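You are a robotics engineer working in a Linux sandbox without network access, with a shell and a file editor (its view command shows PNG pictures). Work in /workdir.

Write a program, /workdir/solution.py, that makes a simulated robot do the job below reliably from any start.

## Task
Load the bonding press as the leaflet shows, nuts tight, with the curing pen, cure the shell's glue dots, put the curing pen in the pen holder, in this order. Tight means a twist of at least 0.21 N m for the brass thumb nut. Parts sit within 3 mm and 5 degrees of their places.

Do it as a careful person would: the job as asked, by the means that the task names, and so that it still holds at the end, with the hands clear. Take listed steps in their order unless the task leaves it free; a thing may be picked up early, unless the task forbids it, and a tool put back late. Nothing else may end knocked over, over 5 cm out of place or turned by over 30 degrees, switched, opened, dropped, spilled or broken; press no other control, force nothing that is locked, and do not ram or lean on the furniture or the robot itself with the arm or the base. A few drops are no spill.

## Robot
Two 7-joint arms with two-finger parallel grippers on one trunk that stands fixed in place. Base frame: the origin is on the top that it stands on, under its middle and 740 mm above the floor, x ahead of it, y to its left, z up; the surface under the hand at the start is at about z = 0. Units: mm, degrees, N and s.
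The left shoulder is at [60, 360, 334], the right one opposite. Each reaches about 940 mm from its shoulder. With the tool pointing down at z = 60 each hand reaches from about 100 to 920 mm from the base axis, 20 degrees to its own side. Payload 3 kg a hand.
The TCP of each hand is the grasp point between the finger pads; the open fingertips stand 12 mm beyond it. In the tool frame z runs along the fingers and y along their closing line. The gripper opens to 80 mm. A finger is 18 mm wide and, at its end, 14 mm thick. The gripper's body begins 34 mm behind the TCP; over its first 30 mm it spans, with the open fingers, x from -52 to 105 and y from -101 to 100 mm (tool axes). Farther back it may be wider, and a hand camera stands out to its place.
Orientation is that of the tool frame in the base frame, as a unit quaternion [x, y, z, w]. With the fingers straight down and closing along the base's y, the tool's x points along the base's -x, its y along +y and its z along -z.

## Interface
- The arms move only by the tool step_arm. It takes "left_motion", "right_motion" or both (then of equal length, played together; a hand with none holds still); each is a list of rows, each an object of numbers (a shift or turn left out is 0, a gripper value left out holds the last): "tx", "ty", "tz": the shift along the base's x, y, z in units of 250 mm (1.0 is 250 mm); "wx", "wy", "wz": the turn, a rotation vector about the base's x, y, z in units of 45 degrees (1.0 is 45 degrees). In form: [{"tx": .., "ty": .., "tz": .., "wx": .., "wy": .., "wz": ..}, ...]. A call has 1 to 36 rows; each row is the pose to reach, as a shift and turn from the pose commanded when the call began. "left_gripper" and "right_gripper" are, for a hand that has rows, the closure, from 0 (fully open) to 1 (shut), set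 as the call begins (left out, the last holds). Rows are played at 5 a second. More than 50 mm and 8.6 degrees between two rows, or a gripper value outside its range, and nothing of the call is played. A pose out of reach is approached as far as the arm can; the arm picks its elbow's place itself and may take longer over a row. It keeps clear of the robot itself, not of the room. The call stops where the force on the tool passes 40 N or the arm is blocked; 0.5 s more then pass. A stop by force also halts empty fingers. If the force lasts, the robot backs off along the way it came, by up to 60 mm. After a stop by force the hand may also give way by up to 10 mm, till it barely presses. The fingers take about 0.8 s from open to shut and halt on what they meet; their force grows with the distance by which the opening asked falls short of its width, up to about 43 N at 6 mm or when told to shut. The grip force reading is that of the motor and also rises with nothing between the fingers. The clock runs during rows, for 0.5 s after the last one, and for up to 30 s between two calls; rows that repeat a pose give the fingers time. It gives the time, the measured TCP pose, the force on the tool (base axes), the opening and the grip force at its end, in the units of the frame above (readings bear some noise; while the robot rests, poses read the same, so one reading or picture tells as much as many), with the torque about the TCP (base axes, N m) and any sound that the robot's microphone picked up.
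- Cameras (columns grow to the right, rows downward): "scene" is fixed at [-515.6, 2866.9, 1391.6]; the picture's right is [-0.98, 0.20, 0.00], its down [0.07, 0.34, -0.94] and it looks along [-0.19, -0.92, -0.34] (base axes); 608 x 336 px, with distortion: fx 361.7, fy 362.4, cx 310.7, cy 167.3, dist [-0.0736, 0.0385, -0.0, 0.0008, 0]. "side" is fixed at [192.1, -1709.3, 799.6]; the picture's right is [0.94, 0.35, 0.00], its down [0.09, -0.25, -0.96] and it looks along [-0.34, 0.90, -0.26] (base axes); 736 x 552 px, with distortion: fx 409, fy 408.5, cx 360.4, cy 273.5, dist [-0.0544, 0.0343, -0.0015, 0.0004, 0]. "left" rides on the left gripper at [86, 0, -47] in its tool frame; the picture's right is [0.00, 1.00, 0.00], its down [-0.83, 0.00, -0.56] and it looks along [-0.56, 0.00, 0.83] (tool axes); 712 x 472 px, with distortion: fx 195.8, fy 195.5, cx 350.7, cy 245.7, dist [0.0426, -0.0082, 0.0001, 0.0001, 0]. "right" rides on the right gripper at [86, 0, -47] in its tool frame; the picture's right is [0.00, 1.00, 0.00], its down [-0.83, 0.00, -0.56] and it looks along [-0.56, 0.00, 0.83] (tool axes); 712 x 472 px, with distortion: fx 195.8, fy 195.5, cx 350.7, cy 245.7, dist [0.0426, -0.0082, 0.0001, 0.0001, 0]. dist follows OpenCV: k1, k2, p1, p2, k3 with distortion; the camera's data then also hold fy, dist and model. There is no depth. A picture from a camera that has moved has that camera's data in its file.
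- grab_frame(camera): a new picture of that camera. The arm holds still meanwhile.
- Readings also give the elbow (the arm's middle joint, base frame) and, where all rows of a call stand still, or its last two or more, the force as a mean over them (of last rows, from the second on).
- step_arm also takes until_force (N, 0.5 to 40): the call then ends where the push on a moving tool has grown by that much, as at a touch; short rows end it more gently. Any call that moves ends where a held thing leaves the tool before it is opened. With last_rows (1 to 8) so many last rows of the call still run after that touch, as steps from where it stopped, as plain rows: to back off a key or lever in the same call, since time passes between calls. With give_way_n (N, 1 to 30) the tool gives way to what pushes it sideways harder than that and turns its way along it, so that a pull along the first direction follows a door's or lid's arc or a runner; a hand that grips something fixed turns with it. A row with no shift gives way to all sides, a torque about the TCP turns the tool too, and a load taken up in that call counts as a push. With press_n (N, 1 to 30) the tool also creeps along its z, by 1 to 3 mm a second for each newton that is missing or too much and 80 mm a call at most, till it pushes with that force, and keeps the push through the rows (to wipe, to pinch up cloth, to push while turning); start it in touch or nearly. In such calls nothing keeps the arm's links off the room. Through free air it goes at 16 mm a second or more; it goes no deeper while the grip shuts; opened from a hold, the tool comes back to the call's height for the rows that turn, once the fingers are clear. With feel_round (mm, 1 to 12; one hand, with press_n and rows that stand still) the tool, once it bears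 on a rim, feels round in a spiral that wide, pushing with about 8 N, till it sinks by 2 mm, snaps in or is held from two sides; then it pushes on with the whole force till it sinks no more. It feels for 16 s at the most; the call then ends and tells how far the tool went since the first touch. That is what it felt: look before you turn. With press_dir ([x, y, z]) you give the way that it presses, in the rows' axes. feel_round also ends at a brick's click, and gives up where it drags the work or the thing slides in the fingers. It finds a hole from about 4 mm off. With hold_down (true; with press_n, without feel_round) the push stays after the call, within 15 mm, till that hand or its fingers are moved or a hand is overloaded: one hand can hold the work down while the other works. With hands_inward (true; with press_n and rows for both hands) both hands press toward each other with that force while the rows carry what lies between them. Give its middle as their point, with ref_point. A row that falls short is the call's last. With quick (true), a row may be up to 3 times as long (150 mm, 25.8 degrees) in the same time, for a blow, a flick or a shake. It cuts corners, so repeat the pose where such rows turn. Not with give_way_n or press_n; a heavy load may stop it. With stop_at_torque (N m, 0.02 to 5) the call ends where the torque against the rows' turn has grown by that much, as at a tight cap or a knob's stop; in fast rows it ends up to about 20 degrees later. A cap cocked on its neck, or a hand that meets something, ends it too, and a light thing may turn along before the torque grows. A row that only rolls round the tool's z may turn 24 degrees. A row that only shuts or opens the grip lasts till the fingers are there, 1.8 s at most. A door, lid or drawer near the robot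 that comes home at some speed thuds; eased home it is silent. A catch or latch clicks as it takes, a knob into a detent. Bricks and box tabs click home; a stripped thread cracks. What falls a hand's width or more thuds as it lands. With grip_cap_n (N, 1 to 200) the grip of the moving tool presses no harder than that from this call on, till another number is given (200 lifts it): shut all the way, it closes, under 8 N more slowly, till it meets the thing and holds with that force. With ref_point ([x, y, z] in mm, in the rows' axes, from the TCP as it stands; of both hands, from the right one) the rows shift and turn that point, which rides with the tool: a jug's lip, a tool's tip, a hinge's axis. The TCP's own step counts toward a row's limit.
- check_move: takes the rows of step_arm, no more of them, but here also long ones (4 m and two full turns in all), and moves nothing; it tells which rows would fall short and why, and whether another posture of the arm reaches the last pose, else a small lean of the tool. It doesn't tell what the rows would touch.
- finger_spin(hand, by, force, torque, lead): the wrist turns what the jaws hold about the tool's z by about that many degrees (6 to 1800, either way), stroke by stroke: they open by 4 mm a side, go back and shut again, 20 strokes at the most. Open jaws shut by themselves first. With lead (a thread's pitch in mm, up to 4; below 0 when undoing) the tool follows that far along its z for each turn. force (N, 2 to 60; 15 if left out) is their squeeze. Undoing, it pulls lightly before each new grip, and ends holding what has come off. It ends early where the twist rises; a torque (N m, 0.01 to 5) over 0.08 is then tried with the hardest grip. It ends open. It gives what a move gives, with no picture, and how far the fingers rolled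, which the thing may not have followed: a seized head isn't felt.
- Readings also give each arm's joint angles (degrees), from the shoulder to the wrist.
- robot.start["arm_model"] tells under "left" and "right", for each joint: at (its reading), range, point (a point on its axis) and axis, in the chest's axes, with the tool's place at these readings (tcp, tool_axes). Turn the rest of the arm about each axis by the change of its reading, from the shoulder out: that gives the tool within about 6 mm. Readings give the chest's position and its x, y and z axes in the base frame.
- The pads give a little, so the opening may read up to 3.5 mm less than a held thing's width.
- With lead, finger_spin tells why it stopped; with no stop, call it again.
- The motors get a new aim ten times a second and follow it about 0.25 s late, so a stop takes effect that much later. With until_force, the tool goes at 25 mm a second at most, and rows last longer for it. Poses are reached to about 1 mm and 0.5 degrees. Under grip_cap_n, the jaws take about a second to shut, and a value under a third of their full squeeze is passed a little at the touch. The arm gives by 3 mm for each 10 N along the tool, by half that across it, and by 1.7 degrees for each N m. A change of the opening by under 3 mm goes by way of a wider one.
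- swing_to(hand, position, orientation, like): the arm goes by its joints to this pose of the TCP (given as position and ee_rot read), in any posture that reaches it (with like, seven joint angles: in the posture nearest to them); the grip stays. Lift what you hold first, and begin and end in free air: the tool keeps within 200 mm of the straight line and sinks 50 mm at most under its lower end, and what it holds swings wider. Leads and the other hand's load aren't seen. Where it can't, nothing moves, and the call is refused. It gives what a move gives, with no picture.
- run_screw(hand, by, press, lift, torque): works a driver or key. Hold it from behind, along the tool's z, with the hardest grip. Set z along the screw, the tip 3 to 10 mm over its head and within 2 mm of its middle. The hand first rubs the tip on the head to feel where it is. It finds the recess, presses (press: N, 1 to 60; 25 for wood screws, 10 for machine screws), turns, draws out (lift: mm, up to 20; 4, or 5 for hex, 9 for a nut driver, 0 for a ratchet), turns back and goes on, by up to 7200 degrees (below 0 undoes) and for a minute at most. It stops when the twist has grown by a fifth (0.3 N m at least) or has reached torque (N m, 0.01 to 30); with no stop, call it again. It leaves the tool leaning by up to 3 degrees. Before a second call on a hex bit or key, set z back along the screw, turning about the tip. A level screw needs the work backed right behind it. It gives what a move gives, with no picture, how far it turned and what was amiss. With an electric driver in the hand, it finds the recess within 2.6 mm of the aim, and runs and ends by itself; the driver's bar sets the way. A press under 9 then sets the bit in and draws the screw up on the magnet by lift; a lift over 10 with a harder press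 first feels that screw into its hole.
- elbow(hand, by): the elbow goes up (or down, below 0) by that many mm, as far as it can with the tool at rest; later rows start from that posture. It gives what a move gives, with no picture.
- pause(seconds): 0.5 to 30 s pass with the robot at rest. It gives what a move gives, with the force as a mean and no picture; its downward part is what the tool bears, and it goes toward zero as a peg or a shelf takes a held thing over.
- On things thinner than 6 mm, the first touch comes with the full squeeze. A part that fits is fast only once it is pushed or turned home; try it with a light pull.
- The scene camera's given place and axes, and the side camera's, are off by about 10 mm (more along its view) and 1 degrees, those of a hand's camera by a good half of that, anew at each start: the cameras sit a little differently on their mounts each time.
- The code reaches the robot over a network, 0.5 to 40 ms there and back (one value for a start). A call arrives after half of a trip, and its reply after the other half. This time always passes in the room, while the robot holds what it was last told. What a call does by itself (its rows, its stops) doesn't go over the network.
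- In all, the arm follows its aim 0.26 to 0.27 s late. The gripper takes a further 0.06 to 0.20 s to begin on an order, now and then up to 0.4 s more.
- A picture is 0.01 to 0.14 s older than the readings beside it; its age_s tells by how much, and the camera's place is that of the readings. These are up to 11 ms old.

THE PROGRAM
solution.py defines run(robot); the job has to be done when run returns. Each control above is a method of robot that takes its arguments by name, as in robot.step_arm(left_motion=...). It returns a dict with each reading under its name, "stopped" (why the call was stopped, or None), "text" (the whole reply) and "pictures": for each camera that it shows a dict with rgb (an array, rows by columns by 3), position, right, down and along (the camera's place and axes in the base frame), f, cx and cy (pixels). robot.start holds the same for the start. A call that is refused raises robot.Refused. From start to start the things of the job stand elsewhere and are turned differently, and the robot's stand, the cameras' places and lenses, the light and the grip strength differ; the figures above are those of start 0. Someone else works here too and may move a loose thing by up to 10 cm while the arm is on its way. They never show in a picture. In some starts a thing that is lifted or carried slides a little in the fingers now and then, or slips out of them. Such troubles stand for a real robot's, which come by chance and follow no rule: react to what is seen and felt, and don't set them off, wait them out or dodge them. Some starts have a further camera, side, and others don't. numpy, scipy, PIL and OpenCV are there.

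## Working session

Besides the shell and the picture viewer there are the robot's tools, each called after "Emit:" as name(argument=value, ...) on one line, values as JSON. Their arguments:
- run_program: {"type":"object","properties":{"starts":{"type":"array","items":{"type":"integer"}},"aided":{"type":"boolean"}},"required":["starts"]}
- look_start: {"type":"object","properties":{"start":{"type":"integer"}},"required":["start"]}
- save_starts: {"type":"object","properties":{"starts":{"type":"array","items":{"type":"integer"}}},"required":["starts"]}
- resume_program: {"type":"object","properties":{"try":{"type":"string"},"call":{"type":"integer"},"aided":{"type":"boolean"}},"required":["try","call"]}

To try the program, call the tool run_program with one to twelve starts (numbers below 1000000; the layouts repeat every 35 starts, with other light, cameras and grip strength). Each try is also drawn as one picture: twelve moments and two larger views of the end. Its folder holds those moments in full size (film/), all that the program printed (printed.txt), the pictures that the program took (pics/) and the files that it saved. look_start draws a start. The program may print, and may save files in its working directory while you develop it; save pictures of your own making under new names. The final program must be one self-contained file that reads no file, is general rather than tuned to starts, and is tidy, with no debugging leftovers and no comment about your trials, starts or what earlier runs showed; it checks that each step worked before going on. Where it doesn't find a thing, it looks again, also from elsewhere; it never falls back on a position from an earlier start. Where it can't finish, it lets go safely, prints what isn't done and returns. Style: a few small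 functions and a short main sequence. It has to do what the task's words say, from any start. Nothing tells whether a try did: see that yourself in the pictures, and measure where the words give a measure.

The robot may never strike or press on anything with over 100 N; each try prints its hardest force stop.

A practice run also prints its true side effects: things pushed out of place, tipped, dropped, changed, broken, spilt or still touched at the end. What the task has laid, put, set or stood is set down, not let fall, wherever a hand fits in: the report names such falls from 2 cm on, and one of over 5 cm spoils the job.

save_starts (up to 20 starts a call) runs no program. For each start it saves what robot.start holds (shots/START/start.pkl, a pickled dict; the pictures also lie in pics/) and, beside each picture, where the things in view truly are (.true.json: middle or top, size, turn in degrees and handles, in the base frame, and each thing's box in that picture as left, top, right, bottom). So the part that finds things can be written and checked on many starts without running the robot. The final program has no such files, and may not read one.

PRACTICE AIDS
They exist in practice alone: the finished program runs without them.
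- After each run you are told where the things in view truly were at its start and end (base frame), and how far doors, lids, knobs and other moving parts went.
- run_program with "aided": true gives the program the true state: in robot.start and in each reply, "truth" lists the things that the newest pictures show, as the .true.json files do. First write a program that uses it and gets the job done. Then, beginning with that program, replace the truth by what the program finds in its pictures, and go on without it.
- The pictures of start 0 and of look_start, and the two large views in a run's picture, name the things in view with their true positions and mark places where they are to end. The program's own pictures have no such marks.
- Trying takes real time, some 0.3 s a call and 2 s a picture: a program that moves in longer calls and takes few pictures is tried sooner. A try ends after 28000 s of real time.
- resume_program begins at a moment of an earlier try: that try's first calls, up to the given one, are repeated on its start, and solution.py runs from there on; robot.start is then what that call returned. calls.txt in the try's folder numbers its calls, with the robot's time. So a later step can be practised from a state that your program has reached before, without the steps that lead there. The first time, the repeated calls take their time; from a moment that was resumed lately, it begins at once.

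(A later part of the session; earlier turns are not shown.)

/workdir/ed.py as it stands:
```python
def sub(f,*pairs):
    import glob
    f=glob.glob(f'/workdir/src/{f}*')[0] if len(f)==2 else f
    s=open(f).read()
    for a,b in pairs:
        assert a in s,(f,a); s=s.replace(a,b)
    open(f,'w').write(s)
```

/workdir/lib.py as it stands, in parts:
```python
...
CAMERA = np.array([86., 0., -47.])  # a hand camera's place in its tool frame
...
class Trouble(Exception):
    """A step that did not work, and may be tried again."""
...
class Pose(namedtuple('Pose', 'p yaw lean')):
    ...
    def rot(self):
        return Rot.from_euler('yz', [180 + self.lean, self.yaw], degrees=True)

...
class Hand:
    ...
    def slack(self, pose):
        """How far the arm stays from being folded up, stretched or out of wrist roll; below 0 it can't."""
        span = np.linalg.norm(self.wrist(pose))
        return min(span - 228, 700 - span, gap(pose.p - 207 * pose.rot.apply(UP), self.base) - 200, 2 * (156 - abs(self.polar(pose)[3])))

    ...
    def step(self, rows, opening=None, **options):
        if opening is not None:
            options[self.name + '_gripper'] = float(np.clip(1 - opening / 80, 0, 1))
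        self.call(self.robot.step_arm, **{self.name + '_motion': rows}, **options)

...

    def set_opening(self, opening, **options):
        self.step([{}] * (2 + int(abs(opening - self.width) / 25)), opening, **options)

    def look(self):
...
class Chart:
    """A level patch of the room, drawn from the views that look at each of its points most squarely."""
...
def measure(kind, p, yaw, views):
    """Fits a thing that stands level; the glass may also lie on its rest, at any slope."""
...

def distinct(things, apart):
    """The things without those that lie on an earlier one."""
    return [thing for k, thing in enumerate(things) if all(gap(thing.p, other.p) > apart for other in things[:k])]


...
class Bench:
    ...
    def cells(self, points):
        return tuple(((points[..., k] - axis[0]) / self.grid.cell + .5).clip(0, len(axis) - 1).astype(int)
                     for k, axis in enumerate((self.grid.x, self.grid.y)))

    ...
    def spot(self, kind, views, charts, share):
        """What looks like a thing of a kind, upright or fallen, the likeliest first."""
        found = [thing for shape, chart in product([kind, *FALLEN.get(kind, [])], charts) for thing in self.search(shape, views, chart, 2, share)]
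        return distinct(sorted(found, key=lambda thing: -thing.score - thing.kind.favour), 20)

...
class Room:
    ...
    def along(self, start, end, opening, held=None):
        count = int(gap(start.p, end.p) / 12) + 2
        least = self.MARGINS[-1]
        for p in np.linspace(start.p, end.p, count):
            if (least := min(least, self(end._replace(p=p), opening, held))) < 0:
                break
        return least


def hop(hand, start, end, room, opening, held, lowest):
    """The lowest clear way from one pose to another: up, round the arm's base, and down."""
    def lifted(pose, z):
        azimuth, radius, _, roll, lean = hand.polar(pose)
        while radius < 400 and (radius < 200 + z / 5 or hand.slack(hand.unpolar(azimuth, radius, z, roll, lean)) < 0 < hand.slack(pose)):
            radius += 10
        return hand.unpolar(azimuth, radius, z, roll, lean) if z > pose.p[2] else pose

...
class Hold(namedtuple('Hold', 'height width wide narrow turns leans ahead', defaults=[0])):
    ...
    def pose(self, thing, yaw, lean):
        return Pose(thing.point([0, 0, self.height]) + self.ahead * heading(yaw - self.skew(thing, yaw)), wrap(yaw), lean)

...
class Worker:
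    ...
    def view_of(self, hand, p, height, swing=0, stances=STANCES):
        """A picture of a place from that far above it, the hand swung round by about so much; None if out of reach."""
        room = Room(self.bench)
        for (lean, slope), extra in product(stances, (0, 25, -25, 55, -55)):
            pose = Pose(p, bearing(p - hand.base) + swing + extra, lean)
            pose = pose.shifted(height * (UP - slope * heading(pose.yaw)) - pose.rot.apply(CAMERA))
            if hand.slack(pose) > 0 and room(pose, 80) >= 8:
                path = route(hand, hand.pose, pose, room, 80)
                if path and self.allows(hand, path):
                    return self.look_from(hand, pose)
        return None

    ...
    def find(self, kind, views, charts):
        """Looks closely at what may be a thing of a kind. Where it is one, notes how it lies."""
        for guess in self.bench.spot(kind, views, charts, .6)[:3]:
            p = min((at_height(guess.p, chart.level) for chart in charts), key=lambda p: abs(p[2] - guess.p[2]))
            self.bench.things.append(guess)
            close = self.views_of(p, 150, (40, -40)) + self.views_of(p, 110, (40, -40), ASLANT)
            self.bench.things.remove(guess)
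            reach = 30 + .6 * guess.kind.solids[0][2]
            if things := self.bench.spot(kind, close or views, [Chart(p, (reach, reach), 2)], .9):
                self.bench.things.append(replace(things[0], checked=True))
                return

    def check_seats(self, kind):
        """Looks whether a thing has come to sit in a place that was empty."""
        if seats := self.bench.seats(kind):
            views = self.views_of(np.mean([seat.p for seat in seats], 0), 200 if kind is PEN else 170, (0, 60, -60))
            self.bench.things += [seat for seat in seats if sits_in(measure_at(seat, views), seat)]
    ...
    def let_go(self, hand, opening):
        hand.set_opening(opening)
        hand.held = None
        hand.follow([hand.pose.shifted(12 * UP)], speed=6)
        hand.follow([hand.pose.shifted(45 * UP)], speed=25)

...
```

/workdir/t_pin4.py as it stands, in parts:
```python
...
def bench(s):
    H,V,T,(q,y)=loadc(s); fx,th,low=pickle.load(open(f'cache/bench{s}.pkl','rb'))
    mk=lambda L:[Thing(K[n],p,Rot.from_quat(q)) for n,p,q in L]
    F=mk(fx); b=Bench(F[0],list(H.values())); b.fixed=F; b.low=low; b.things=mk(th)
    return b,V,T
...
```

```bash
cd /workdir && python - <<'E'
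from ed import sub
sub('p5',("""            reach = 30 + .6 * guess.kind.solids[0][2]
            if things := self.bench.spot(kind, close or views, [Chart(p, (reach, reach), 2)], .9):
                self.bench.things.append(replace(things[0], checked=True))
                return
""","""            reach = 30 + .6 * guess.kind.solids[0][2]
            things = self.bench.spot(kind, close or views, [Chart(p, (reach, reach), 2)], .9)
            again = measure(guess.kind, p, guess.yaw, close or views)
            if guess.score > 1.4 * guess.kind.sure and again.score > .6 * guess.kind.sure:
                things.append(again)
            if things:
                self.bench.things.append(replace(max(things, key=merit), checked=True))
                return
"""),
("if hand.slack(pose) > 0 and room(pose, 80) >= 8:","if hand.slack(pose) > 0 and room(pose, 80) >= 8 and room.shows(p, pose):"),
("""        hand.set_opening(opening)
        hand.held = None
""","""        if not hand.set_opening(opening):
            raise Trouble(f'the fingers of the {hand.name} hand did not open')
        hand.held = None
"""))
sub('p3',("return distinct(sorted(found, key=lambda thing: -thing.score - thing.kind.favour), 20)","return distinct(sorted(found, key=merit, reverse=True), 20)"),
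("def distinct(things, apart):","def merit(thing):\n    return thing.score + thing.kind.favour\n\n\ndef distinct(things, apart):"))
sub('p4',("""        return least


def hop""","""        return least

    def shows(self, p, pose):
        \"\"\"Whether nothing stands between a place and the hand's camera.\"\"\"
        points = np.linspace(p, pose.p + pose.rot.apply(CAMERA), 60)
        points = points[np.linalg.norm((points - p)[:, :2], axis=1) > 22]
        return all(points[:, 2] > self.maps[0][self.cells(points)])


def hop"""))
sub('p1',("""    def set_opening(self, opening, **options):
        self.step([{}] * (2 + int(abs(opening - self.width) / 25)), opening, **options)
""","""    def set_opening(self, opening):
        \"\"\"Opens or shuts the fingers. A stop by force halts them, so then it eases off and asks again.\"\"\"
        for rise in 0, .5, .5, 1, 1:
            self.step([{'tz': rise / 250}] * (2 + int(abs(opening - self.width) / 25)), opening)
            if not self.stopped:
                return True
        return False
"""))
E
grep -n "set_opening" src/*.py h_*.py | cut -c1-140; for r in 70 73 76 78 79 91; do echo $r; ./lg 045_start$r "load pressure" 170 | grep "SPUN\|STOP\|is_tight\|-> \(True\|False\) *$\|TRUE.*j7" | tail -14; done
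```

```text
src/p1_core.py:208:    def set_opening(self, opening):
src/p5_work.py:246:            hand.set_opening(0)
src/p5_work.py:270:        if not hand.set_opening(opening):
h_drop.py:29:                if h.held: h.held = None; h.set_opening(80)
h_probe.py:11:        h.set_opening(38); h.follow([pose], rest=1); h.settle(pose); h.set_opening(0); h.step([{}] * 2)
70
 1591 is_tight <nut [274.9 128.4  98. ]>
 1635  -> False 
 1713  SPUN (274.3,128.5,113.1 y114 l-0) rolled 536.0 strokes 8 [48.8, 19.2, 16.8, 130.8, -10.1, 30.8, -41.1] [-0.01, 0.0, 0.02] 
 1717  ->  <nut [274.9 128.4  97.5]>TRUE[275.0, 128.0, 106.0] y-113.0 t0 z[99.0, 113.0] j7 -44.8
 1822  SPUN (274.9,-28.0,113.5 y47 l-0) rolled 564.0 strokes 10 [62.6, 7.4, -1.5, 148.3, 0.3, 24.3, 108.3] [-0.01, 0.02, -0.01] 
 1822  STOP l (274.9,-28.0,113.5 y47 l-0) F [0.8, -0.2, -1.1] the twist at the wrist rose to the torque asked for 
 1830  -> the twist at the wrist rose to the torque asked for <nut [274.9 -27.6  98. ]>TRUE[275.0, -28.0, 106.0] y65.0 t0 z[99.0, 113.0] j7 -45.3
 1830 is_tight <nut [274.9 128.4  97.5]>
 1865  STOP r (275.0,128.1,113.6 y110 l-0) F [-0.4, 0.9, -0.2] 2 : the torque grew by the amount asked 
 1869  -> True 
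 1869 is_tight <nut [274.9 -27.6  98. ]>
 1904  STOP l (275.2,-27.6,114.4 y-132 l-0) F [0.0, 0.7, 1.2] 11 : the torque grew by the amount asked 
 1908  -> True 
 2011   STOP l (389.5,-319.9,117.1 y-110 l-0) F [-0.8, -0.9, 0.0] 25 :  
73
 1047  ->  <nut [ 274.8 -127.8   98.7]>TRUE[275.0, -128.0, 107.0] y61.0 t0 z[100.0, 114.0] j7 -52.4
 1102  SPUN (274.8,-128.1,115.0 y156 l0) rolled 512.0 strokes 5 [16.4, 27.9, 48.4, 128.8, -35.7, 37.6, -112.7] [0.03, 0.02, 0.04] 
 1102  STOP l (274.8,-128.1,115.0 y156 l0) F [0.5, -0.1, 1.7] the twist at the wrist rose to the torque asked for 
 1108  -> the twist at the wrist rose to the torque asked for <nut [ 274.8 -127.8   97.4]>TRUE[275.0, -128.0, 105.0] y53.0 t0 z[98.0, 112.0] j7 -51.3
 1189  SPUN (274.9,27.3,114.3 y97 l0) rolled 373.0 strokes 5 [85.7, 8.0, -23.5, 148.3, 7.4, 24.6, -41.3] [0.03, -0.01, 0.02] 
 1189  STOP r (274.9,27.3,114.3 y97 l0) F [-0.7, -0.6, 0.4] the twist at the wrist rose to the torque asked for 
 1193  -> the twist at the wrist rose to the torque asked for <nut [274.7  28.2  98.5]>TRUE[275.0, 28.0, 107.0] y-38.0 t0 z[100.0, 114.0] j7 -44.9
 1193 is_tight <nut [ 274.8 -127.8   97.4]>
 1229  STOP l (275.0,-128.0,114.0 y-113 l0) F [0.1, 1.5, 0.8] 3 : the torque grew by the amount asked 
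 1232  -> True 
 1232 is_tight <nut [274.7  28.2  98.5]>
 1263  STOP r (275.0,29.0,114.0 y97 l0) F [-0.3, -0.3, 0.7] 7 : the torque grew by the amount asked 
 1267  -> True 
 1369   STOP r (390.3,-419.3,117.6 y30 l0) F [-0.2, 1.3, 1.4] 24 :  
76
  918  ->  <nut [275.2 128.1  99. ]>TRUE[275.0, 128.0, 107.0] y-13.0 t0 z[100.0, 114.0] j7 -41.8
 1014  SPUN (275.0,-28.1,113.3 y-111 l0) rolled 900.0 strokes 7 [41.6, 7.9, 18.4, 148.2, -7.5, 24.4, -43.8] [0.01, 0.02, -0.01] 
 1018  ->  <nut [275.1 -27.9  98.8]>TRUE[275.0, -28.0, 107.0] y-126.0 t0 z[100.0, 114.0] j7 -45.7
 1094  SPUN (275.0,-27.9,115.7 y-82 l0) rolled 482.0 strokes 8 [28.9, 8.3, 30.4, 148.2, -9.9, 25.0, -14.0] [-0.01, 0.03, 0.0] 
 1098  ->  <nut [275.1 -27.9  97.6]>TRUE[275.0, -28.0, 106.0] y-99.0 t0 z[98.0, 113.0] j7 -44.9
 1192  SPUN (274.8,128.5,114.8 y-72 l0) rolled 720.0 strokes 7 [107.0, 24.1, -39.4, 129.4, 27.5, 35.1, 118.6] [0.0, -0.02, -0.01] 
 1201  ->  <nut [275.2 128.1  98. ]>TRUE[275.0, 128.0, 106.0] y-117.0 t0 z[99.0, 114.0] j7 -33.4
 1201 is_tight <nut [275.1 -27.9  97.6]>
 1235  STOP l (275.7,-26.9,114.9 y-117 l-0) F [-0.1, 1.9, 2.1] 4 : the torque grew by the amount asked 
 1238  -> True 
 1238 is_tight <nut [275.2 128.1  98. ]>
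 1272  STOP r (275.1,127.4,114.7 y106 l-0) F [-1.8, -1.5, 0.1] 3 : the torque grew by the amount asked 
 1276  -> True 
 1392   STOP l (389.2,-321.6,117.8 y-110 l-0) F [0.0, -0.6, 1.1] 24 :  
78
 1125  ->  <nut [275.  178.1  98.6]>TRUE[275.0, 178.0, 107.0] y96.0 t0 z[100.0, 114.0] j7 -44.2
 1165  SPUN (274.9,178.7,114.2 y81 l-0) rolled 250.0 strokes 4 [55.8, 24.6, 12.3, 121.1, -9.0, 34.7, -6.5] [0.0, -0.01, 0.01] 
 1165  STOP r (274.9,178.7,114.2 y81 l-0) F [-0.3, -0.9, -0.1] the twist at the wrist rose to the torque asked for 
 1170  -> the twist at the wrist rose to the torque asked for <nut [275.  178.1  97.9]>TRUE[275.0, 178.0, 106.0] y-172.0 t0 z[99.0, 113.0] j7 -43.7
 1203  SPUN (274.6,22.5,114.3 y-39 l-0) rolled 113.0 strokes 3 [54.3, 6.8, 6.1, 149.1, -2.2, 24.3, 101.5] [0.0, 0.03, -0.02] 
 1203  STOP r (274.6,22.5,114.3 y-39 l-0) F [0.9, -0.1, 0.3] the twist at the wrist rose to the torque asked for 
 1210  -> the twist at the wrist rose to the torque asked for <nut [275.1  22.1  98.3]>TRUE[275.0, 22.0, 106.0] y-142.0 t0 z[99.0, 113.0] j7 -45.9
 1210 is_tight <nut [275.  178.1  97.9]>
 1227  STOP r (274.8,178.3,114.7 y109 l0) F [0.5, 0.9, 0.1] 3 : the torque grew by the amount asked 
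 1230  -> True 
 1230 is_tight <nut [275.1  22.1  98.3]>
 1247  STOP r (274.9,22.1,114.5 y110 l0) F [0.1, 0.3, -0.4] 2 : the torque grew by the amount asked 
 1250  -> True 
 1350   STOP r (390.2,-269.6,117.2 y60 l-0) F [0.4, -0.1, -0.2] 24 :  
79
 1124  !! is_tight the fingers did not get hold of a thumb nut
 1197  SPUN (274.1,127.7,113.5 y25 l-1) rolled 682.0 strokes 6 [74.0, 18.3, -7.4, 131.2, 3.7, 30.3, 38.6] [0.0, 0.05, -0.02] 
 1197  STOP r (274.1,127.7,113.5 y25 l-1) F [-0.7, -0.3, 0.4] the twist at the wrist rose to the torque asked for 
 1203  -> the twist at the wrist rose to the torque asked for <nut [275.1 127.3  97.8]>TRUE[275.0, 128.0, 106.0] y-166.0 t0 z[99.0, 113.0] j7 -44.4
 1246  SPUN (274.6,-28.7,114.7 y-117 l-0) rolled 1.0 strokes 2 [81.4, 7.8, -19.3, 148.1, 6.4, 24.7, -60.5] [-0.01, 0.05, 0.0] 
 1246  STOP l (274.6,-28.7,114.7 y-117 l-0) F [-0.3, -1.1, -0.5] the twist at the wrist rose to the torque asked for 
 1250  -> the twist at the wrist rose to the torque asked for <nut [275.  -28.7  98.1]>TRUE[275.0, -28.0, 106.0] y-12.0 t0 z[99.0, 113.0] j7 -45.0
 1250 is_tight <nut [275.1 127.3  97.8]>
 1283  STOP r (274.9,128.1,114.5 y110 l0) F [0.4, -0.4, 0.5] 2 : the torque grew by the amount asked 
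 1287  -> True 
 1287 is_tight <nut [275.  -28.7  98.1]>
 1325  STOP l (273.9,-28.6,114.2 y-158 l0) F [-0.1, 0.4, 0.0] 20 : the torque grew by the amount asked 
 1328  -> True 
 1434   STOP l (389.1,-320.6,117.3 y-111 l0) F [0.1, 0.4, 0.4] 25 :  
91
 1662  ->  <nut [224.9 178.1  98.6]>TRUE[225.0, 178.0, 106.0] y176.0 t0 z[99.0, 113.0] j7 -44.6
 1662 is_tight <nut [224.9  22.1  98.2]>
 1688  -> False 
 1780  SPUN (225.2,22.1,113.1 y179 l-0) rolled 470.0 strokes 9 [28.7, 5.2, 36.4, 153.2, -6.9, 22.9, -107.6] [0.02, 0.03, -0.01] 
 1785  ->  <nut [224.9  22.1  98. ]>TRUE[225.0, 22.0, 106.0] y-133.0 t0 z[99.0, 113.0] j7 -46.9
 1867  SPUN (225.1,178.0,113.7 y-50 l0) rolled 710.0 strokes 8 [80.7, 22.3, -7.6, 124.4, 5.7, 33.9, 118.7] [0.01, 0.01, 0.01] 
 1875  ->  <nut [224.9 178.1  98.5]>TRUE[225.0, 178.0, 106.0] y174.0 t0 z[99.0, 113.0] j7 -38.5
 1875 is_tight <nut [224.9  22.1  98. ]>
 1894  STOP r (225.0,21.9,114.3 y92 l0) F [0.2, 0.3, 0.5] 9 : the torque grew by the amount asked 
 1897  -> True 
 1897 is_tight <nut [224.9 178.1  98.5]>
 1913  STOP r (225.0,177.6,114.5 y98 l-0) F [0.0, 0.2, 0.5] 11 : the torque grew by the amount asked 
 1916  -> True 
 2019   STOP r (340.9,-270.0,116.5 y60 l20) F [-0.9, -0.4, -0.1] 24 :  
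```

```bash
cd /workdir && cat h_probe.py; grep -h "PROBE" runs/*/log.txt | cut -c1-250 | head -40; ./lg 045_start79 "load pressure" 190 | grep -B12 -A3 "did not get hold of a"
```

```text
def nut_yaw(h, nut):
    h.look(); ts = [t for t in TRUTH if t['name'] == 'brass thumb nut' and gap(t['centre'], nut.p) < 9]
    return (ts[0]['yaw'], ts[0]['foot_top_z']) if ts else None
def twists(w, nut, Ts, sign=-1, per=3, n=10):
    g = w.choose(nut, [nut], HOLDS[NUT]); h = g.hand
    pose = g.take.at_height(NUT_SEAT + 15.5)
    w.fly(h, pose.shifted(40 * UP), g.hold.wide); say('PROBE start', h.name, nut_yaw(h, nut))
    w.close_on(h, pose, g.hold)
    for T in Ts:
        h.set_opening(38); h.follow([pose], rest=1); h.settle(pose); h.set_opening(0); h.step([{}] * 2)
        y0 = h.pose.yaw; t0 = h.reply[h.name + '_torque'][2]; c0 = CLOCK[0]
        h.step(h.rows([h.pose._replace(yaw=y0 + sign * per * k) for k in range(1, n + 1)]), stop_at_torque=T)
        say('PROBE T', T * -sign, 'per', per, 'rolled', round(wrap(h.pose.yaw - y0), 1), 'stop' if h.stopped else 'none', 't0', t0, 't1', h.reply[h.name + '_torque'][2], 'grip', h.reply[h.name + '_finger_force'], 'w', h.width, 'dt', round(CLOCK[0] - c0, 1), nut_yaw(h, nut))
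    w.let_go(h, 40)
def tighten_nuts(worker):
    start_nuts(worker)
    first, second = worker.bench.placed(NUT)
    for nut in second, first:
        for _ in range(3):
            if nut.p[2] < NUT_SEAT + 1 or turn_nut(worker, nut, (nut.p[2] - NUT_SEAT - .3) / PITCH * 360):
                break
    for nut in first, second:
        turn_nut(worker, nut, 600)
    twists(worker, second, (.1, .1, .15, .15, .2, .2, .25, .25, .3, .3, .35, .4, .5))
    twists(worker, first, (.1, .1, .15, .15, .2, .2, .25, .25, .3, .3, .35, .4, .5), per=1.5, n=20)
    twists(worker, second, (.25, .3, .35, .4, .5), per=7, n=6)
    twists(worker, second, (.1, .15, .2, .25, .3, .4), sign=1)
    twists(worker, second, (.1, .15, .2, .25, .3, .3, .3, .3))
STEPS = [(n, tighten_nuts if 'tighten' in n else f, *a) for n, f, *a in STEPS]
 1331 PROBE before TRUE[225.0, -78.0, 106.0] y-178.0 t0 z[99.0, 113.0]
 1341 PROBE -0.6 -0.04
 1342 PROBE -0.8 0.11
 1343 PROBE -1.2 0.12
 1344 PROBE -1.9 0.19
 1345 PROBE -2.5 0.17
 1346 PROBE -3.3 0.12
 1346 PROBE -4.0 -0.1
 1348 PROBE -4.4 0.16
 1348 PROBE -5.1 -0.01
 1349 PROBE -5.6 0.04
 1350 PROBE -6.4 0.0
 1351 PROBE -6.9 0.01
 1352 PROBE -7.6 0.09
 1353 PROBE -8.2 0.01
 1356 PROBE after TRUE[225.0, -78.0, 106.0] y-178.0 t0 z[99.0, 113.0]
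 1374 PROBE before TRUE[225.0, 78.0, 106.0] y-140.0 t0 z[99.0, 113.0]
 1388 PROBE -0.2 0.18
 1388 PROBE -0.6 0.18
 1389 PROBE -1.5 0.04
 1390 PROBE -1.8 0.18
 1391 PROBE -2.6 0.13
 1392 PROBE -3.0 0.11
 1393 PROBE -3.8 0.06
 1394 PROBE -4.2 0.1
 1396 PROBE -5.2 0.03
 1397 PROBE -5.6 0.0
 1398 PROBE -5.9 0.1
 1399 PROBE -6.8 0.11
 1400 PROBE -7.3 0.12
 1401 PROBE -8.1 0.05
 1405 PROBE after TRUE[225.0, 78.0, 106.0] y-140.0 t0 z[99.0, 113.0]
  926 PROBE before TRUE[275.0, -28.0, 110.0] y-93.0 t0 z[103.0, 117.0]
  936 PROBE -0.6 -0.02
  937 PROBE -1.1 -0.01
  938 PROBE -1.9 -0.01
  939 PROBE -2.3 0.02
  940 PROBE -3.0 0.03
  941 PROBE -3.5 0.01
  942 PROBE -4.3 -0.01
 1036  SPUN (275.1,128.3,112.7 y86 l0) rolled 292.0 strokes 6 [73.3, 18.7, -6.7, 130.7, 3.9, 31.0, -22.9] [0.0, -0.01, -0.01] 
 1036  STOP r (275.1,128.3,112.7 y86 l0) F [-0.4, -0.3, -0.1] the twist at the wrist rose to the torque asked for 
 1040  -> the twist at the wrist rose to the torque asked for <nut [275.1 127.3  97.6]>TRUE[275.0, 128.0, 106.0] y-166.0 t0 z[99.0, 113.0] j7 -44.5
 1040 choose <nut [275.  -28.7  98.5]> [<nut [275.  -28.7  98.5]>] [ ]
 1052  -> [l w46 (275.0,-28.7,114.5 y-110 l0)->(275.0,-28.7,114.5 y-120 l-0)] 
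 1070 spin left <nut [275.  -28.7  98.5]> 720
 1086  SPUN (274.9,-27.7,114.3 y-110 l0) rolled 58.0 strokes 2 [75.8, 7.5, -14.0, 148.4, 4.4, 24.4, -52.2] [0.0, -0.02, 0.0] 
 1086  STOP l (274.9,-27.7,114.3 y-110 l0) F [-0.1, -0.6, -0.8] the twist at the wrist rose to the torque asked for 
 1090  -> the twist at the wrist rose to the torque asked for <nut [275.  -28.7  98.5]>TRUE[275.0, -28.0, 106.0] y-3.0 t0 z[99.0, 113.0] j7 -45.1
 1090 is_tight <nut [275.1 127.3  97.6]>
 1090  choose <nut [275.1 127.3  97.6]> [<nut [275.1 127.3  97.6]>] [ ]
 1101   -> [r w46 (275.1,127.3,113.6 y110 l0)->(275.1,127.3,113.6 y120 l-0)] 
 1124  !! is_tight the fingers did not get hold of a thumb nut
 1124 choose <nut [275.1 127.3  97.6]> [<nut [275.1 127.3  97.6]>] [ ]
 1124  -> [r w46 (275.1,127.3,113.6 y110 l0)->(275.1,127.3,113.6 y120 l-0)] 
 1136 spin right <nut [275.1 127.3  97.6]> 720
```

```bash
cd /workdir && for r in $(grep -l "PROBE T" runs/*/log.txt); do echo $r; grep -h "PROBE [Ts]" $r | cut -c1-140 | awk '{$1="";$2="";print}' | head -48; done | head -150
```

```text
runs/039_start36/log.txt
  start right (-171.0, [100.0, 114.0])
  T 0.1 per 3 rolled -0.9 stop t0 0.01 t1 -0.11 grip 21.1 w 26.8 dt 0.8 (-174.0, [100.0, 114.0])
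  T 0.1 per 3 rolled -0.3 stop t0 -0.01 t1 -0.07 grip 21.3 w 26.8 dt 0.8 (-174.0, [100.0, 114.0])
  T 0.15 per 3 rolled -1.6 stop t0 -0.02 t1 -0.08 grip 21.3 w 26.7 dt 0.9 (-176.0, [100.0, 114.0])
  T 0.15 per 3 rolled -1.0 stop t0 -0.01 t1 -0.06 grip 21.1 w 26.9 dt 0.9 (-176.0, [100.0, 114.0])
  T 0.2 per 3 rolled -29.7 none t0 0.02 t1 0.13 grip 20.6 w 26.4 dt 3.4 (156.0, [100.0, 114.0])
  T 0.2 per 3 rolled -1.4 stop t0 0.01 t1 -0.11 grip 21.1 w 26.8 dt 0.9 (154.0, [100.0, 114.0])
  T 0.25 per 3 rolled -15.9 stop t0 -0.03 t1 -0.1 grip 20.9 w 26.9 dt 2.7 (140.0, [100.0, 114.0])
  T 0.25 per 3 rolled -17.1 stop t0 0.0 t1 -0.1 grip 21.1 w 26.3 dt 2.4 (138.0, [100.0, 114.0])
  T 0.3 per 3 rolled -29.6 none t0 0.04 t1 0.2 grip 21.2 w 26.8 dt 4.1 (127.0, [100.0, 114.0])
  T 0.3 per 3 rolled -18.3 stop t0 0.05 t1 -0.01 grip 21.7 w 26.8 dt 2.9 (108.0, [100.0, 114.0])
  T 0.35 per 3 rolled -29.9 none t0 -0.01 t1 0.13 grip 21.1 w 27.1 dt 2.9 (106.0, [100.0, 114.0])
  T 0.4 per 3 rolled -29.8 none t0 0.0 t1 0.18 grip 21.2 w 27.0 dt 3.7 (105.0, [100.0, 114.0])
  T 0.5 per 3 rolled -29.6 none t0 0.0 t1 0.22 grip 21.1 w 27.1 dt 2.9 (104.0, [100.0, 114.0])
  start right (120.0, [98.0, 113.0])
  T 0.1 per 1.5 rolled -0.1 stop t0 0.2 t1 0.01 grip 21.1 w 27.1 dt 0.8 (120.0, [98.0, 113.0])
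  T 0.1 per 1.5 rolled -0.1 stop t0 0.04 t1 0.0 grip 20.8 w 27.0 dt 0.9 (120.0, [98.0, 113.0])
  T 0.15 per 1.5 rolled -0.3 stop t0 0.11 t1 0.0 grip 20.7 w 27.0 dt 0.9 (120.0, [98.0, 113.0])
  T 0.15 per 1.5 rolled -29.8 none t0 0.05 t1 0.25 grip 21.0 w 26.9 dt 6.2 (120.0, [98.0, 113.0])
  T 0.2 per 1.5 rolled -27.3 stop t0 0.06 t1 -0.06 grip 20.8 w 26.6 dt 5.2 (120.0, [98.0, 113.0])
  T 0.2 per 1.5 rolled -26.4 stop t0 0.07 t1 -0.07 grip 20.8 w 26.5 dt 4.7 (120.0, [98.0, 113.0])
  T 0.25 per 1.5 rolled -27.7 stop t0 0.18 t1 0.03 grip 21.0 w 26.5 dt 5.5 (120.0, [98.0, 113.0])
  T 0.25 per 1.5 rolled -29.5 none t0 0.06 t1 0.26 grip 21.2 w 27.0 dt 5.3 (120.0, [98.0, 113.0])
  T 0.3 per 1.5 rolled -29.8 none t0 0.13 t1 0.25 grip 20.6 w 27.2 dt 5.8 (120.0, [98.0, 113.0])
  T 0.3 per 1.5 rolled -29.6 none t0 0.12 t1 0.22 grip 21.0 w 27.2 dt 5.7 (120.0, [98.0, 113.0])
  T 0.35 per 1.5 rolled -29.6 none t0 0.05 t1 0.19 grip 20.6 w 27.0 dt 4.9 (119.0, [98.0, 113.0])
  T 0.4 per 1.5 rolled -29.7 none t0 0.12 t1 0.22 grip 21.3 w 27.1 dt 5.7 (119.0, [98.0, 113.0])
  T 0.5 per 1.5 rolled -30.0 none t0 0.09 t1 0.23 grip 20.9 w 26.9 dt 4.5 (119.0, [98.0, 113.0])
  start right (104.0, [100.0, 114.0])
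  T 0.25 per 7 rolled -23.0 stop t0 -0.03 t1 -0.02 grip 21.1 w 26.7 dt 1.9 (103.0, [100.0, 114.0])
  T 0.3 per 7 rolled -41.8 none t0 0.05 t1 0.08 grip 20.8 w 27.6 dt 2.6 (102.0, [100.0, 114.0])
  T 0.35 per 7 rolled -42.0 none t0 0.0 t1 0.07 grip 21.1 w 27.4 dt 2.5 (101.0, [100.0, 114.0])
  T 0.4 per 7 rolled -41.7 none t0 0.06 t1 0.0 grip 20.7 w 27.2 dt 1.8 (100.0, [100.0, 114.0])
  T 0.5 per 7 rolled -42.0 none t0 -0.03 t1 0.14 grip 20.6 w 27.4 dt 1.8 (100.0, [100.0, 114.0])
  start right (100.0, [100.0, 114.0])
  T -0.1 per 3 rolled 4.0 stop t0 0.03 t1 0.18 grip 20.8 w 26.6 dt 1.1 (100.0, [100.0, 114.0])
  T -0.15 per 3 rolled 5.0 stop t0 -0.01 t1 0.18 grip 21.3 w 26.6 dt 1.1 (100.0, [100.0, 114.0])
  T -0.2 per 3 rolled 5.4 stop t0 0.13 t1 0.18 grip 21.1 w 26.6 dt 1.1 (101.0, [100.0, 114.0])
  T -0.25 per 3 rolled 7.1 stop t0 0.01 t1 0.21 grip 20.7 w 26.6 dt 1.3 (103.0, [100.0, 114.0])
  T -0.3 per 3 rolled 29.3 none t0 0.05 t1 -0.12 grip 21.1 w 26.6 dt 3.3 (123.0, [100.0, 114.0])
  T -0.4 per 3 rolled 29.8 none t0 -0.03 t1 -0.12 grip 20.6 w 26.8 dt 3.0 (153.0, [100.0, 114.0])
  start right (153.0, [100.0, 114.0])
  T 0.1 per 3 rolled -0.8 stop t0 -0.07 t1 -0.12 grip 21.2 w 26.5 dt 0.8 (154.0, [100.0, 114.0])
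  T 0.15 per 3 rolled -1.4 stop t0 0.02 t1 -0.07 grip 21.4 w 26.9 dt 0.9 (154.0, [100.0, 114.0])
  T 0.2 per 3 rolled -2.7 stop t0 0.03 t1 -0.08 grip 21.1 w 26.6 dt 1.0 (152.0, [100.0, 114.0])
  T 0.25 per 3 rolled -15.2 stop t0 -0.02 t1 -0.09 grip 20.8 w 26.7 dt 2.6 (140.0, [100.0, 114.0])
  T 0.3 per 3 rolled -29.5 none t0 0.01 t1 0.19 grip 20.6 w 26.6 dt 3.7 (127.0, [100.0, 114.0])
  T 0.3 per 3 rolled -17.0 stop t0 0.02 t1 -0.09 grip 21.2 w 26.7 dt 2.7 (108.0, [100.0, 114.0])
runs/039_start38/log.txt
  start left (-79.0, [100.0, 114.0])
  T 0.1 per 3 rolled -0.7 stop t0 -0.01 t1 -0.2 grip 34.9 w 27.2 dt 0.8 (-79.0, [100.0, 114.0])
  T 0.1 per 3 rolled -1.0 stop t0 0.08 t1 -0.19 grip 34.9 w 27.3 dt 0.8 (-79.0, [100.0, 114.0])
  T 0.15 per 3 rolled -13.3 stop t0 -0.01 t1 -0.22 grip 35.5 w 26.7 dt 2.0 (-79.0, [100.0, 114.0])
  T 0.15 per 3 rolled -1.0 stop t0 -0.03 t1 -0.19 grip 34.8 w 27.3 dt 0.9 (-79.0, [100.0, 114.0])
  T 0.2 per 3 rolled -13.7 stop t0 0.06 t1 -0.14 grip 35.1 w 26.5 dt 2.2 (-79.0, [100.0, 114.0])
  T 0.2 per 3 rolled -13.8 stop t0 -0.02 t1 -0.17 grip 34.8 w 26.5 dt 2.1 (-79.0, [100.0, 114.0])
  T 0.25 per 3 rolled -14.3 stop t0 -0.03 t1 -0.12 grip 34.3 w 26.6 dt 2.2 (-79.0, [100.0, 114.0])
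  T 0.25 per 3 rolled -14.1 stop t0 0.02 t1 -0.16 grip 34.7 w 26.4 dt 2.1 (-79.0, [100.0, 114.0])
  T 0.3 per 3 rolled -15.2 stop t0 0.01 t1 -0.14 grip 35.0 w 26.5 dt 2.3 (-79.0, [100.0, 114.0])
  T 0.3 per 3 rolled -15.4 stop t0 0.0 t1 -0.08 grip 35.0 w 26.6 dt 2.2 (-79.0, [100.0, 114.0])
  T 0.35 per 3 rolled -16.1 stop t0 -0.01 t1 -0.11 grip 34.7 w 26.6 dt 2.3 (-79.0, [100.0, 114.0])
  T 0.4 per 3 rolled -16.6 stop t0 -0.01 t1 -0.03 grip 34.5 w 26.8 dt 2.3 (-79.0, [100.0, 114.0])
  T 0.5 per 3 rolled -29.8 none t0 0.03 t1 0.15 grip 34.6 w 27.2 dt 3.4 (-81.0, [100.0, 114.0])
  start left (72.0, [98.0, 113.0])
  T 0.1 per 1.5 rolled -0.5 stop t0 0.1 t1 -0.01 grip 35.2 w 27.0 dt 0.9 (72.0, [98.0, 113.0])
  T 0.1 per 1.5 rolled -0.4 stop t0 0.05 t1 -0.11 grip 35.0 w 27.1 dt 0.9 (72.0, [98.0, 113.0])
  T 0.15 per 1.5 rolled -0.3 stop t0 0.03 t1 -0.03 grip 35.0 w 27.0 dt 0.8 (72.0, [98.0, 113.0])
  T 0.15 per 1.5 rolled -0.2 stop t0 0.18 t1 -0.05 grip 35.1 w 26.8 dt 0.9 (72.0, [98.0, 113.0])
  T 0.2 per 1.5 rolled -1.1 stop t0 0.13 t1 -0.13 grip 35.3 w 26.8 dt 1.0 (72.0, [98.0, 113.0])
  T 0.2 per 1.5 rolled -1.0 stop t0 0.04 t1 -0.07 grip 34.9 w 27.1 dt 1.0 (72.0, [98.0, 113.0])
  T 0.25 per 1.5 rolled -0.6 stop t0 0.18 t1 0.0 grip 34.3 w 26.7 dt 0.9 (72.0, [98.0, 113.0])
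  T 0.25 per 1.5 rolled -26.4 stop t0 0.05 t1 0.03 grip 35.1 w 26.6 dt 4.8 (72.0, [98.0, 113.0])
  T 0.3 per 1.5 rolled -27.0 stop t0 0.07 t1 0.08 grip 34.9 w 26.5 dt 5.5 (72.0, [98.0, 113.0])
  T 0.3 per 1.5 rolled -29.6 none t0 0.01 t1 0.34 grip 34.8 w 26.9 dt 5.8 (72.0, [98.0, 113.0])
  T 0.35 per 1.5 rolled -29.8 none t0 0.07 t1 0.33 grip 35.2 w 26.7 dt 5.8 (72.0, [98.0, 113.0])
  T 0.4 per 1.5 rolled -29.4 none t0 0.03 t1 0.35 grip 35.3 w 27.0 dt 5.3 (72.0, [98.0, 113.0])
  T 0.5 per 1.5 rolled -29.6 none t0 0.05 t1 0.33 grip 35.2 w 26.4 dt 5.3 (72.0, [98.0, 113.0])
  start left (-80.0, [100.0, 114.0])
  T 0.25 per 7 rolled -16.1 stop t0 0.0 t1 -0.11 grip 34.7 w 26.5 dt 1.4 (-80.0, [100.0, 114.0])
  T 0.3 per 7 rolled -16.0 stop t0 -0.01 t1 -0.06 grip 35.1 w 26.5 dt 1.4 (-81.0, [100.0, 114.0])
  T 0.35 per 7 rolled -17.6 stop t0 0.01 t1 -0.01 grip 34.5 w 26.6 dt 1.5 (-81.0, [100.0, 114.0])
  T 0.4 per 7 rolled -19.2 stop t0 0.03 t1 0.01 grip 34.8 w 26.3 dt 1.7 (-81.0, [100.0, 114.0])
  T 0.5 per 7 rolled -42.0 none t0 0.0 t1 0.03 grip 34.6 w 26.6 dt 3.0 (-82.0, [100.0, 114.0])
  start left (-82.0, [100.0, 114.0])
  T -0.1 per 3 rolled 1.1 stop t0 -0.01 t1 0.25 grip 35.3 w 27.0 dt 0.9 (-82.0, [100.0, 114.0])
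  T -0.15 per 3 rolled 11.8 stop t0 0.0 t1 0.21 grip 34.9 w 26.9 dt 2.0 (-82.0, [100.0, 114.0])
  T -0.2 per 3 rolled 13.2 stop t0 -0.01 t1 0.19 grip 34.6 w 26.7 dt 2.1 (-82.0, [100.0, 114.0])
  T -0.25 per 3 rolled 14.4 stop t0 -0.01 t1 0.13 grip 34.7 w 26.4 dt 2.2 (-82.0, [100.0, 114.0])
  T -0.3 per 3 rolled 15.6 stop t0 0.0 t1 0.21 grip 35.6 w 26.6 dt 2.3 (-80.0, [100.0, 114.0])
  T -0.4 per 3 rolled 29.4 none t0 0.01 t1 -0.2 grip 35.0 w 26.4 dt 4.1 (-70.0, [100.0, 114.0])
  start left (-70.0, [100.0, 114.0])
  T 0.1 per 3 rolled -2.9 stop t0 -0.1 t1 -0.2 grip 34.1 w 26.7 dt 1.0 (-69.0, [100.0, 114.0])
  T 0.15 per 3 rolled -2.3 stop t0 -0.07 t1 -0.16 grip 35.2 w 26.5 dt 0.9 (-68.0, [100.0, 114.0])
  T 0.2 per 3 rolled -2.2 stop t0 -0.04 t1 -0.23 grip 35.3 w 26.6 dt 1.0 (-68.0, [100.0, 114.0])
  T 0.25 per 3 rolled -4.0 stop t0 -0.03 t1 -0.1 grip 34.9 w 26.7 dt 1.1 (-68.0, [100.0, 114.0])
  T 0.3 per 3 rolled -4.0 stop t0 -0.02 t1 -0.11 grip 35.0 w 26.4 dt 1.1 (-68.0, [100.0, 114.0])
  T 0.3 per 3 rolled -4.1 stop t0 -0.03 t1 -0.11 grip 34.5 w 26.6 dt 1.1 (-68.0, [100.0, 114.0])
runs/039_start40/log.txt
  start right (142.0, [99.0, 113.0])
  T 0.1 per 3 rolled -1.0 stop t0 -0.02 t1 -0.19 grip 34.8 w 27.0 dt 0.8 (142.0, [99.0, 113.0])
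  T 0.1 per 3 rolled -0.6 stop t0 0.04 t1 -0.21 grip 35.6 w 26.8 dt 0.8 (142.0, [99.0, 113.0])
  T 0.15 per 3 rolled -1.1 stop t0 -0.03 t1 -0.15 grip 34.9 w 27.3 dt 0.9 (142.0, [99.0, 113.0])
  T 0.15 per 3 rolled -1.1 stop t0 0.02 t1 -0.23 grip 34.7 w 27.1 dt 0.9 (143.0, [99.0, 113.0])
  T 0.2 per 3 rolled -11.8 stop t0 0.02 t1 -0.24 grip 35.6 w 26.5 dt 2.0 (143.0, [99.0, 113.0])
  T 0.2 per 3 rolled -1.2 stop t0 0.03 t1 -0.22 grip 34.7 w 26.9 dt 0.9 (143.0, [99.0, 113.0])
  T 0.25 per 3 rolled -12.2 stop t0 0.07 t1 -0.19 grip 35.0 w 26.5 dt 2.0 (143.0, [99.0, 113.0])
  T 0.25 per 3 rolled -12.1 stop t0 -0.02 t1 -0.18 grip 34.8 w 26.4 dt 2.0 (143.0, [99.0, 113.0])
  T 0.3 per 3 rolled -12.6 stop t0 0.01 t1 -0.2 grip 34.5 w 26.6 dt 2.1 (143.0, [99.0, 113.0])
  T 0.3 per 3 rolled -12.3 stop t0 0.02 t1 -0.16 grip 35.6 w 26.3 dt 2.1 (143.0, [99.0, 113.0])
  T 0.35 per 3 rolled -13.1 stop t0 0.0 t1 -0.1 grip 34.8 w 26.6 dt 2.1 (143.0, [99.0, 113.0])
  T 0.4 per 3 rolled -14.4 stop t0 -0.01 t1 -0.09 grip 35.1 w 26.2 dt 2.2 (143.0, [99.0, 113.0])
  T 0.5 per 3 rolled -29.8 none t0 0.04 t1 0.23 grip 35.3 w 27.1 dt 3.4 (142.0, [99.0, 113.0])
  start right (-116.0, [99.0, 113.0])
  T 0.1 per 1.5 rolled -0.3 stop t0 0.15 t1 -0.09 grip 35.6 w 27.0 dt 0.8 (-116.0, [99.0, 113.0])
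  T 0.1 per 1.5 rolled -0.4 stop t0 0.05 t1 -0.03 grip 35.1 w 27.5 dt 0.9 (-116.0, [99.0, 113.0])
  T 0.15 per 1.5 rolled -0.5 stop t0 0.11 t1 -0.09 grip 35.8 w 26.9 dt 0.9 (-116.0, [99.0, 113.0])
  T 0.15 per 1.5 rolled -0.4 stop t0 0.1 t1 -0.07 grip 35.0 w 26.9 dt 0.8 (-116.0, [99.0, 113.0])
  T 0.2 per 1.5 rolled -0.4 stop t0 0.17 t1 -0.04 grip 35.1 w 26.8 dt 0.9 (-116.0, [99.0, 113.0])
  T 0.2 per 1.5 rolled -0.3 stop t0 0.14 t1 -0.11 grip 35.3 w 27.0 dt 0.9 (-116.0, [99.0, 113.0])
  T 0.25 per 1.5 rolled -23.2 stop t0 0.16 t1 -0.11 grip 34.7 w 26.5 dt 4.3 (-116.0, [99.0, 113.0])
  T 0.25 per 1.5 rolled -0.4 stop t0 0.09 t1 0.02 grip 35.3 w 26.9 dt 0.9 (-116.0, [99.0, 113.0])
  T 0.3 per 1.5 rolled -1.7 stop t0 0.05 t1 -0.16 grip 35.1 w 26.9 dt 1.0 (-116.0, [99.0, 113.0])
  T 0.3 per 1.5 rolled -23.6 stop t0 0.01 t1 0.04 grip 34.6 w 26.5 dt 4.8 (-116.0, [99.0, 113.0])
  T 0.35 per 1.5 rolled -24.2 stop t0 0.09 t1 0.02 grip 34.9 w 26.6 dt 4.7 (-116.0, [99.0, 113.0])
  T 0.4 per 1.5 rolled -24.2 stop t0 0.08 t1 0.06 grip 35.3 w 26.5 dt 5.1 (-116.0, [99.0, 113.0])
  T 0.5 per 1.5 rolled -29.2 none t0 0.03 t1 0.4 grip 34.5 w 26.8 dt 5.8 (-116.0, [99.0, 113.0])
  start right (142.0, [99.0, 113.0])
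  T 0.25 per 7 rolled -13.5 stop t0 -0.05 t1 -0.11 grip 35.3 w 26.6 dt 1.2 (142.0, [99.0, 113.0])
  T 0.3 per 7 rolled -14.1 stop t0 0.0 t1 -0.18 grip 34.7 w 26.7 dt 1.3 (142.0, [99.0, 113.0])
  T 0.35 per 7 rolled -16.7 stop t0 -0.05 t1 0.0 grip 34.9 w 26.7 dt 1.3 (140.0, [99.0, 113.0])
  T 0.4 per 7 rolled -16.9 stop t0 0.02 t1 -0.03 grip 34.6 w 26.5 dt 1.5 (140.0, [99.0, 113.0])
  T 0.5 per 7 rolled -18.8 stop t0 0.08 t1 0.05 grip 34.8 w 26.4 dt 1.7 (140.0, [99.0, 113.0])
  start right (140.0, [99.0, 113.0])
  T -0.1 per 3 rolled 0.5 stop t0 0.13 t1 0.22 grip 35.2 w 27.2 dt 0.8 (140.0, [99.0, 113.0])
  T -0.15 per 3 rolled 0.7 stop t0 -0.02 t1 0.17 grip 34.7 w 27.3 dt 0.8 (140.0, [99.0, 113.0])
  T -0.2 per 3 rolled 1.6 stop t0 0.04 t1 0.26 grip 35.0 w 27.0 dt 0.9 (140.0, [99.0, 113.0])
  T -0.25 per 3 rolled 16.3 stop t0 0.05 t1 0.21 grip 34.9 w 26.7 dt 2.3 (140.0, [99.0, 113.0])
  T -0.3 per 3 rolled 16.7 stop t0 -0.05 t1 0.22 grip 35.4 w 26.7 dt 2.3 (141.0, [99.0, 113.0])
  T -0.4 per 3 rolled 29.3 none t0 -0.13 t1 -0.29 grip 34.9 w 26.8 dt 3.7 (152.0, [99.0, 113.0])
  start right (152.0, [99.0, 113.0])
  T 0.1 per 3 rolled -1.4 stop t0 -0.06 t1 -0.25 grip 34.7 w 26.6 dt 0.9 (152.0, [99.0, 113.0])
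  T 0.15 per 3 rolled -1.7 stop t0 -0.02 t1 -0.27 grip 35.2 w 26.7 dt 0.9 (153.0, [99.0, 113.0])
  T 0.2 per 3 rolled -2.1 stop t0 0.02 t1 -0.22 grip 35.0 w 26.6 dt 1.0 (153.0, [99.0, 113.0])
  T 0.25 per 3 rolled -3.0 stop t0 0.03 t1 -0.18 grip 35.5 w 26.3 dt 1.0 (153.0, [99.0, 113.0])
  T 0.3 per 3 rolled -2.9 stop t0 -0.06 t1 -0.18 grip 35.4 w 26.4 dt 1.0 (153.0, [99.0, 113.0])
  T 0.3 per 3 rolled -2.9 stop t0 0.09 t1 -0.23 grip 35.1 w 26.5 dt 1.0 (153.0, [99.0, 113.0])
runs/039_start44/log.txt
  start right (-176.0, [99.0, 114.0])
  T 0.1 per 3 rolled -0.4 stop t0 0.04 t1 -0.14 grip 39.8 w 26.5 dt 0.8 (-176.0, [99.0, 114.0])
```

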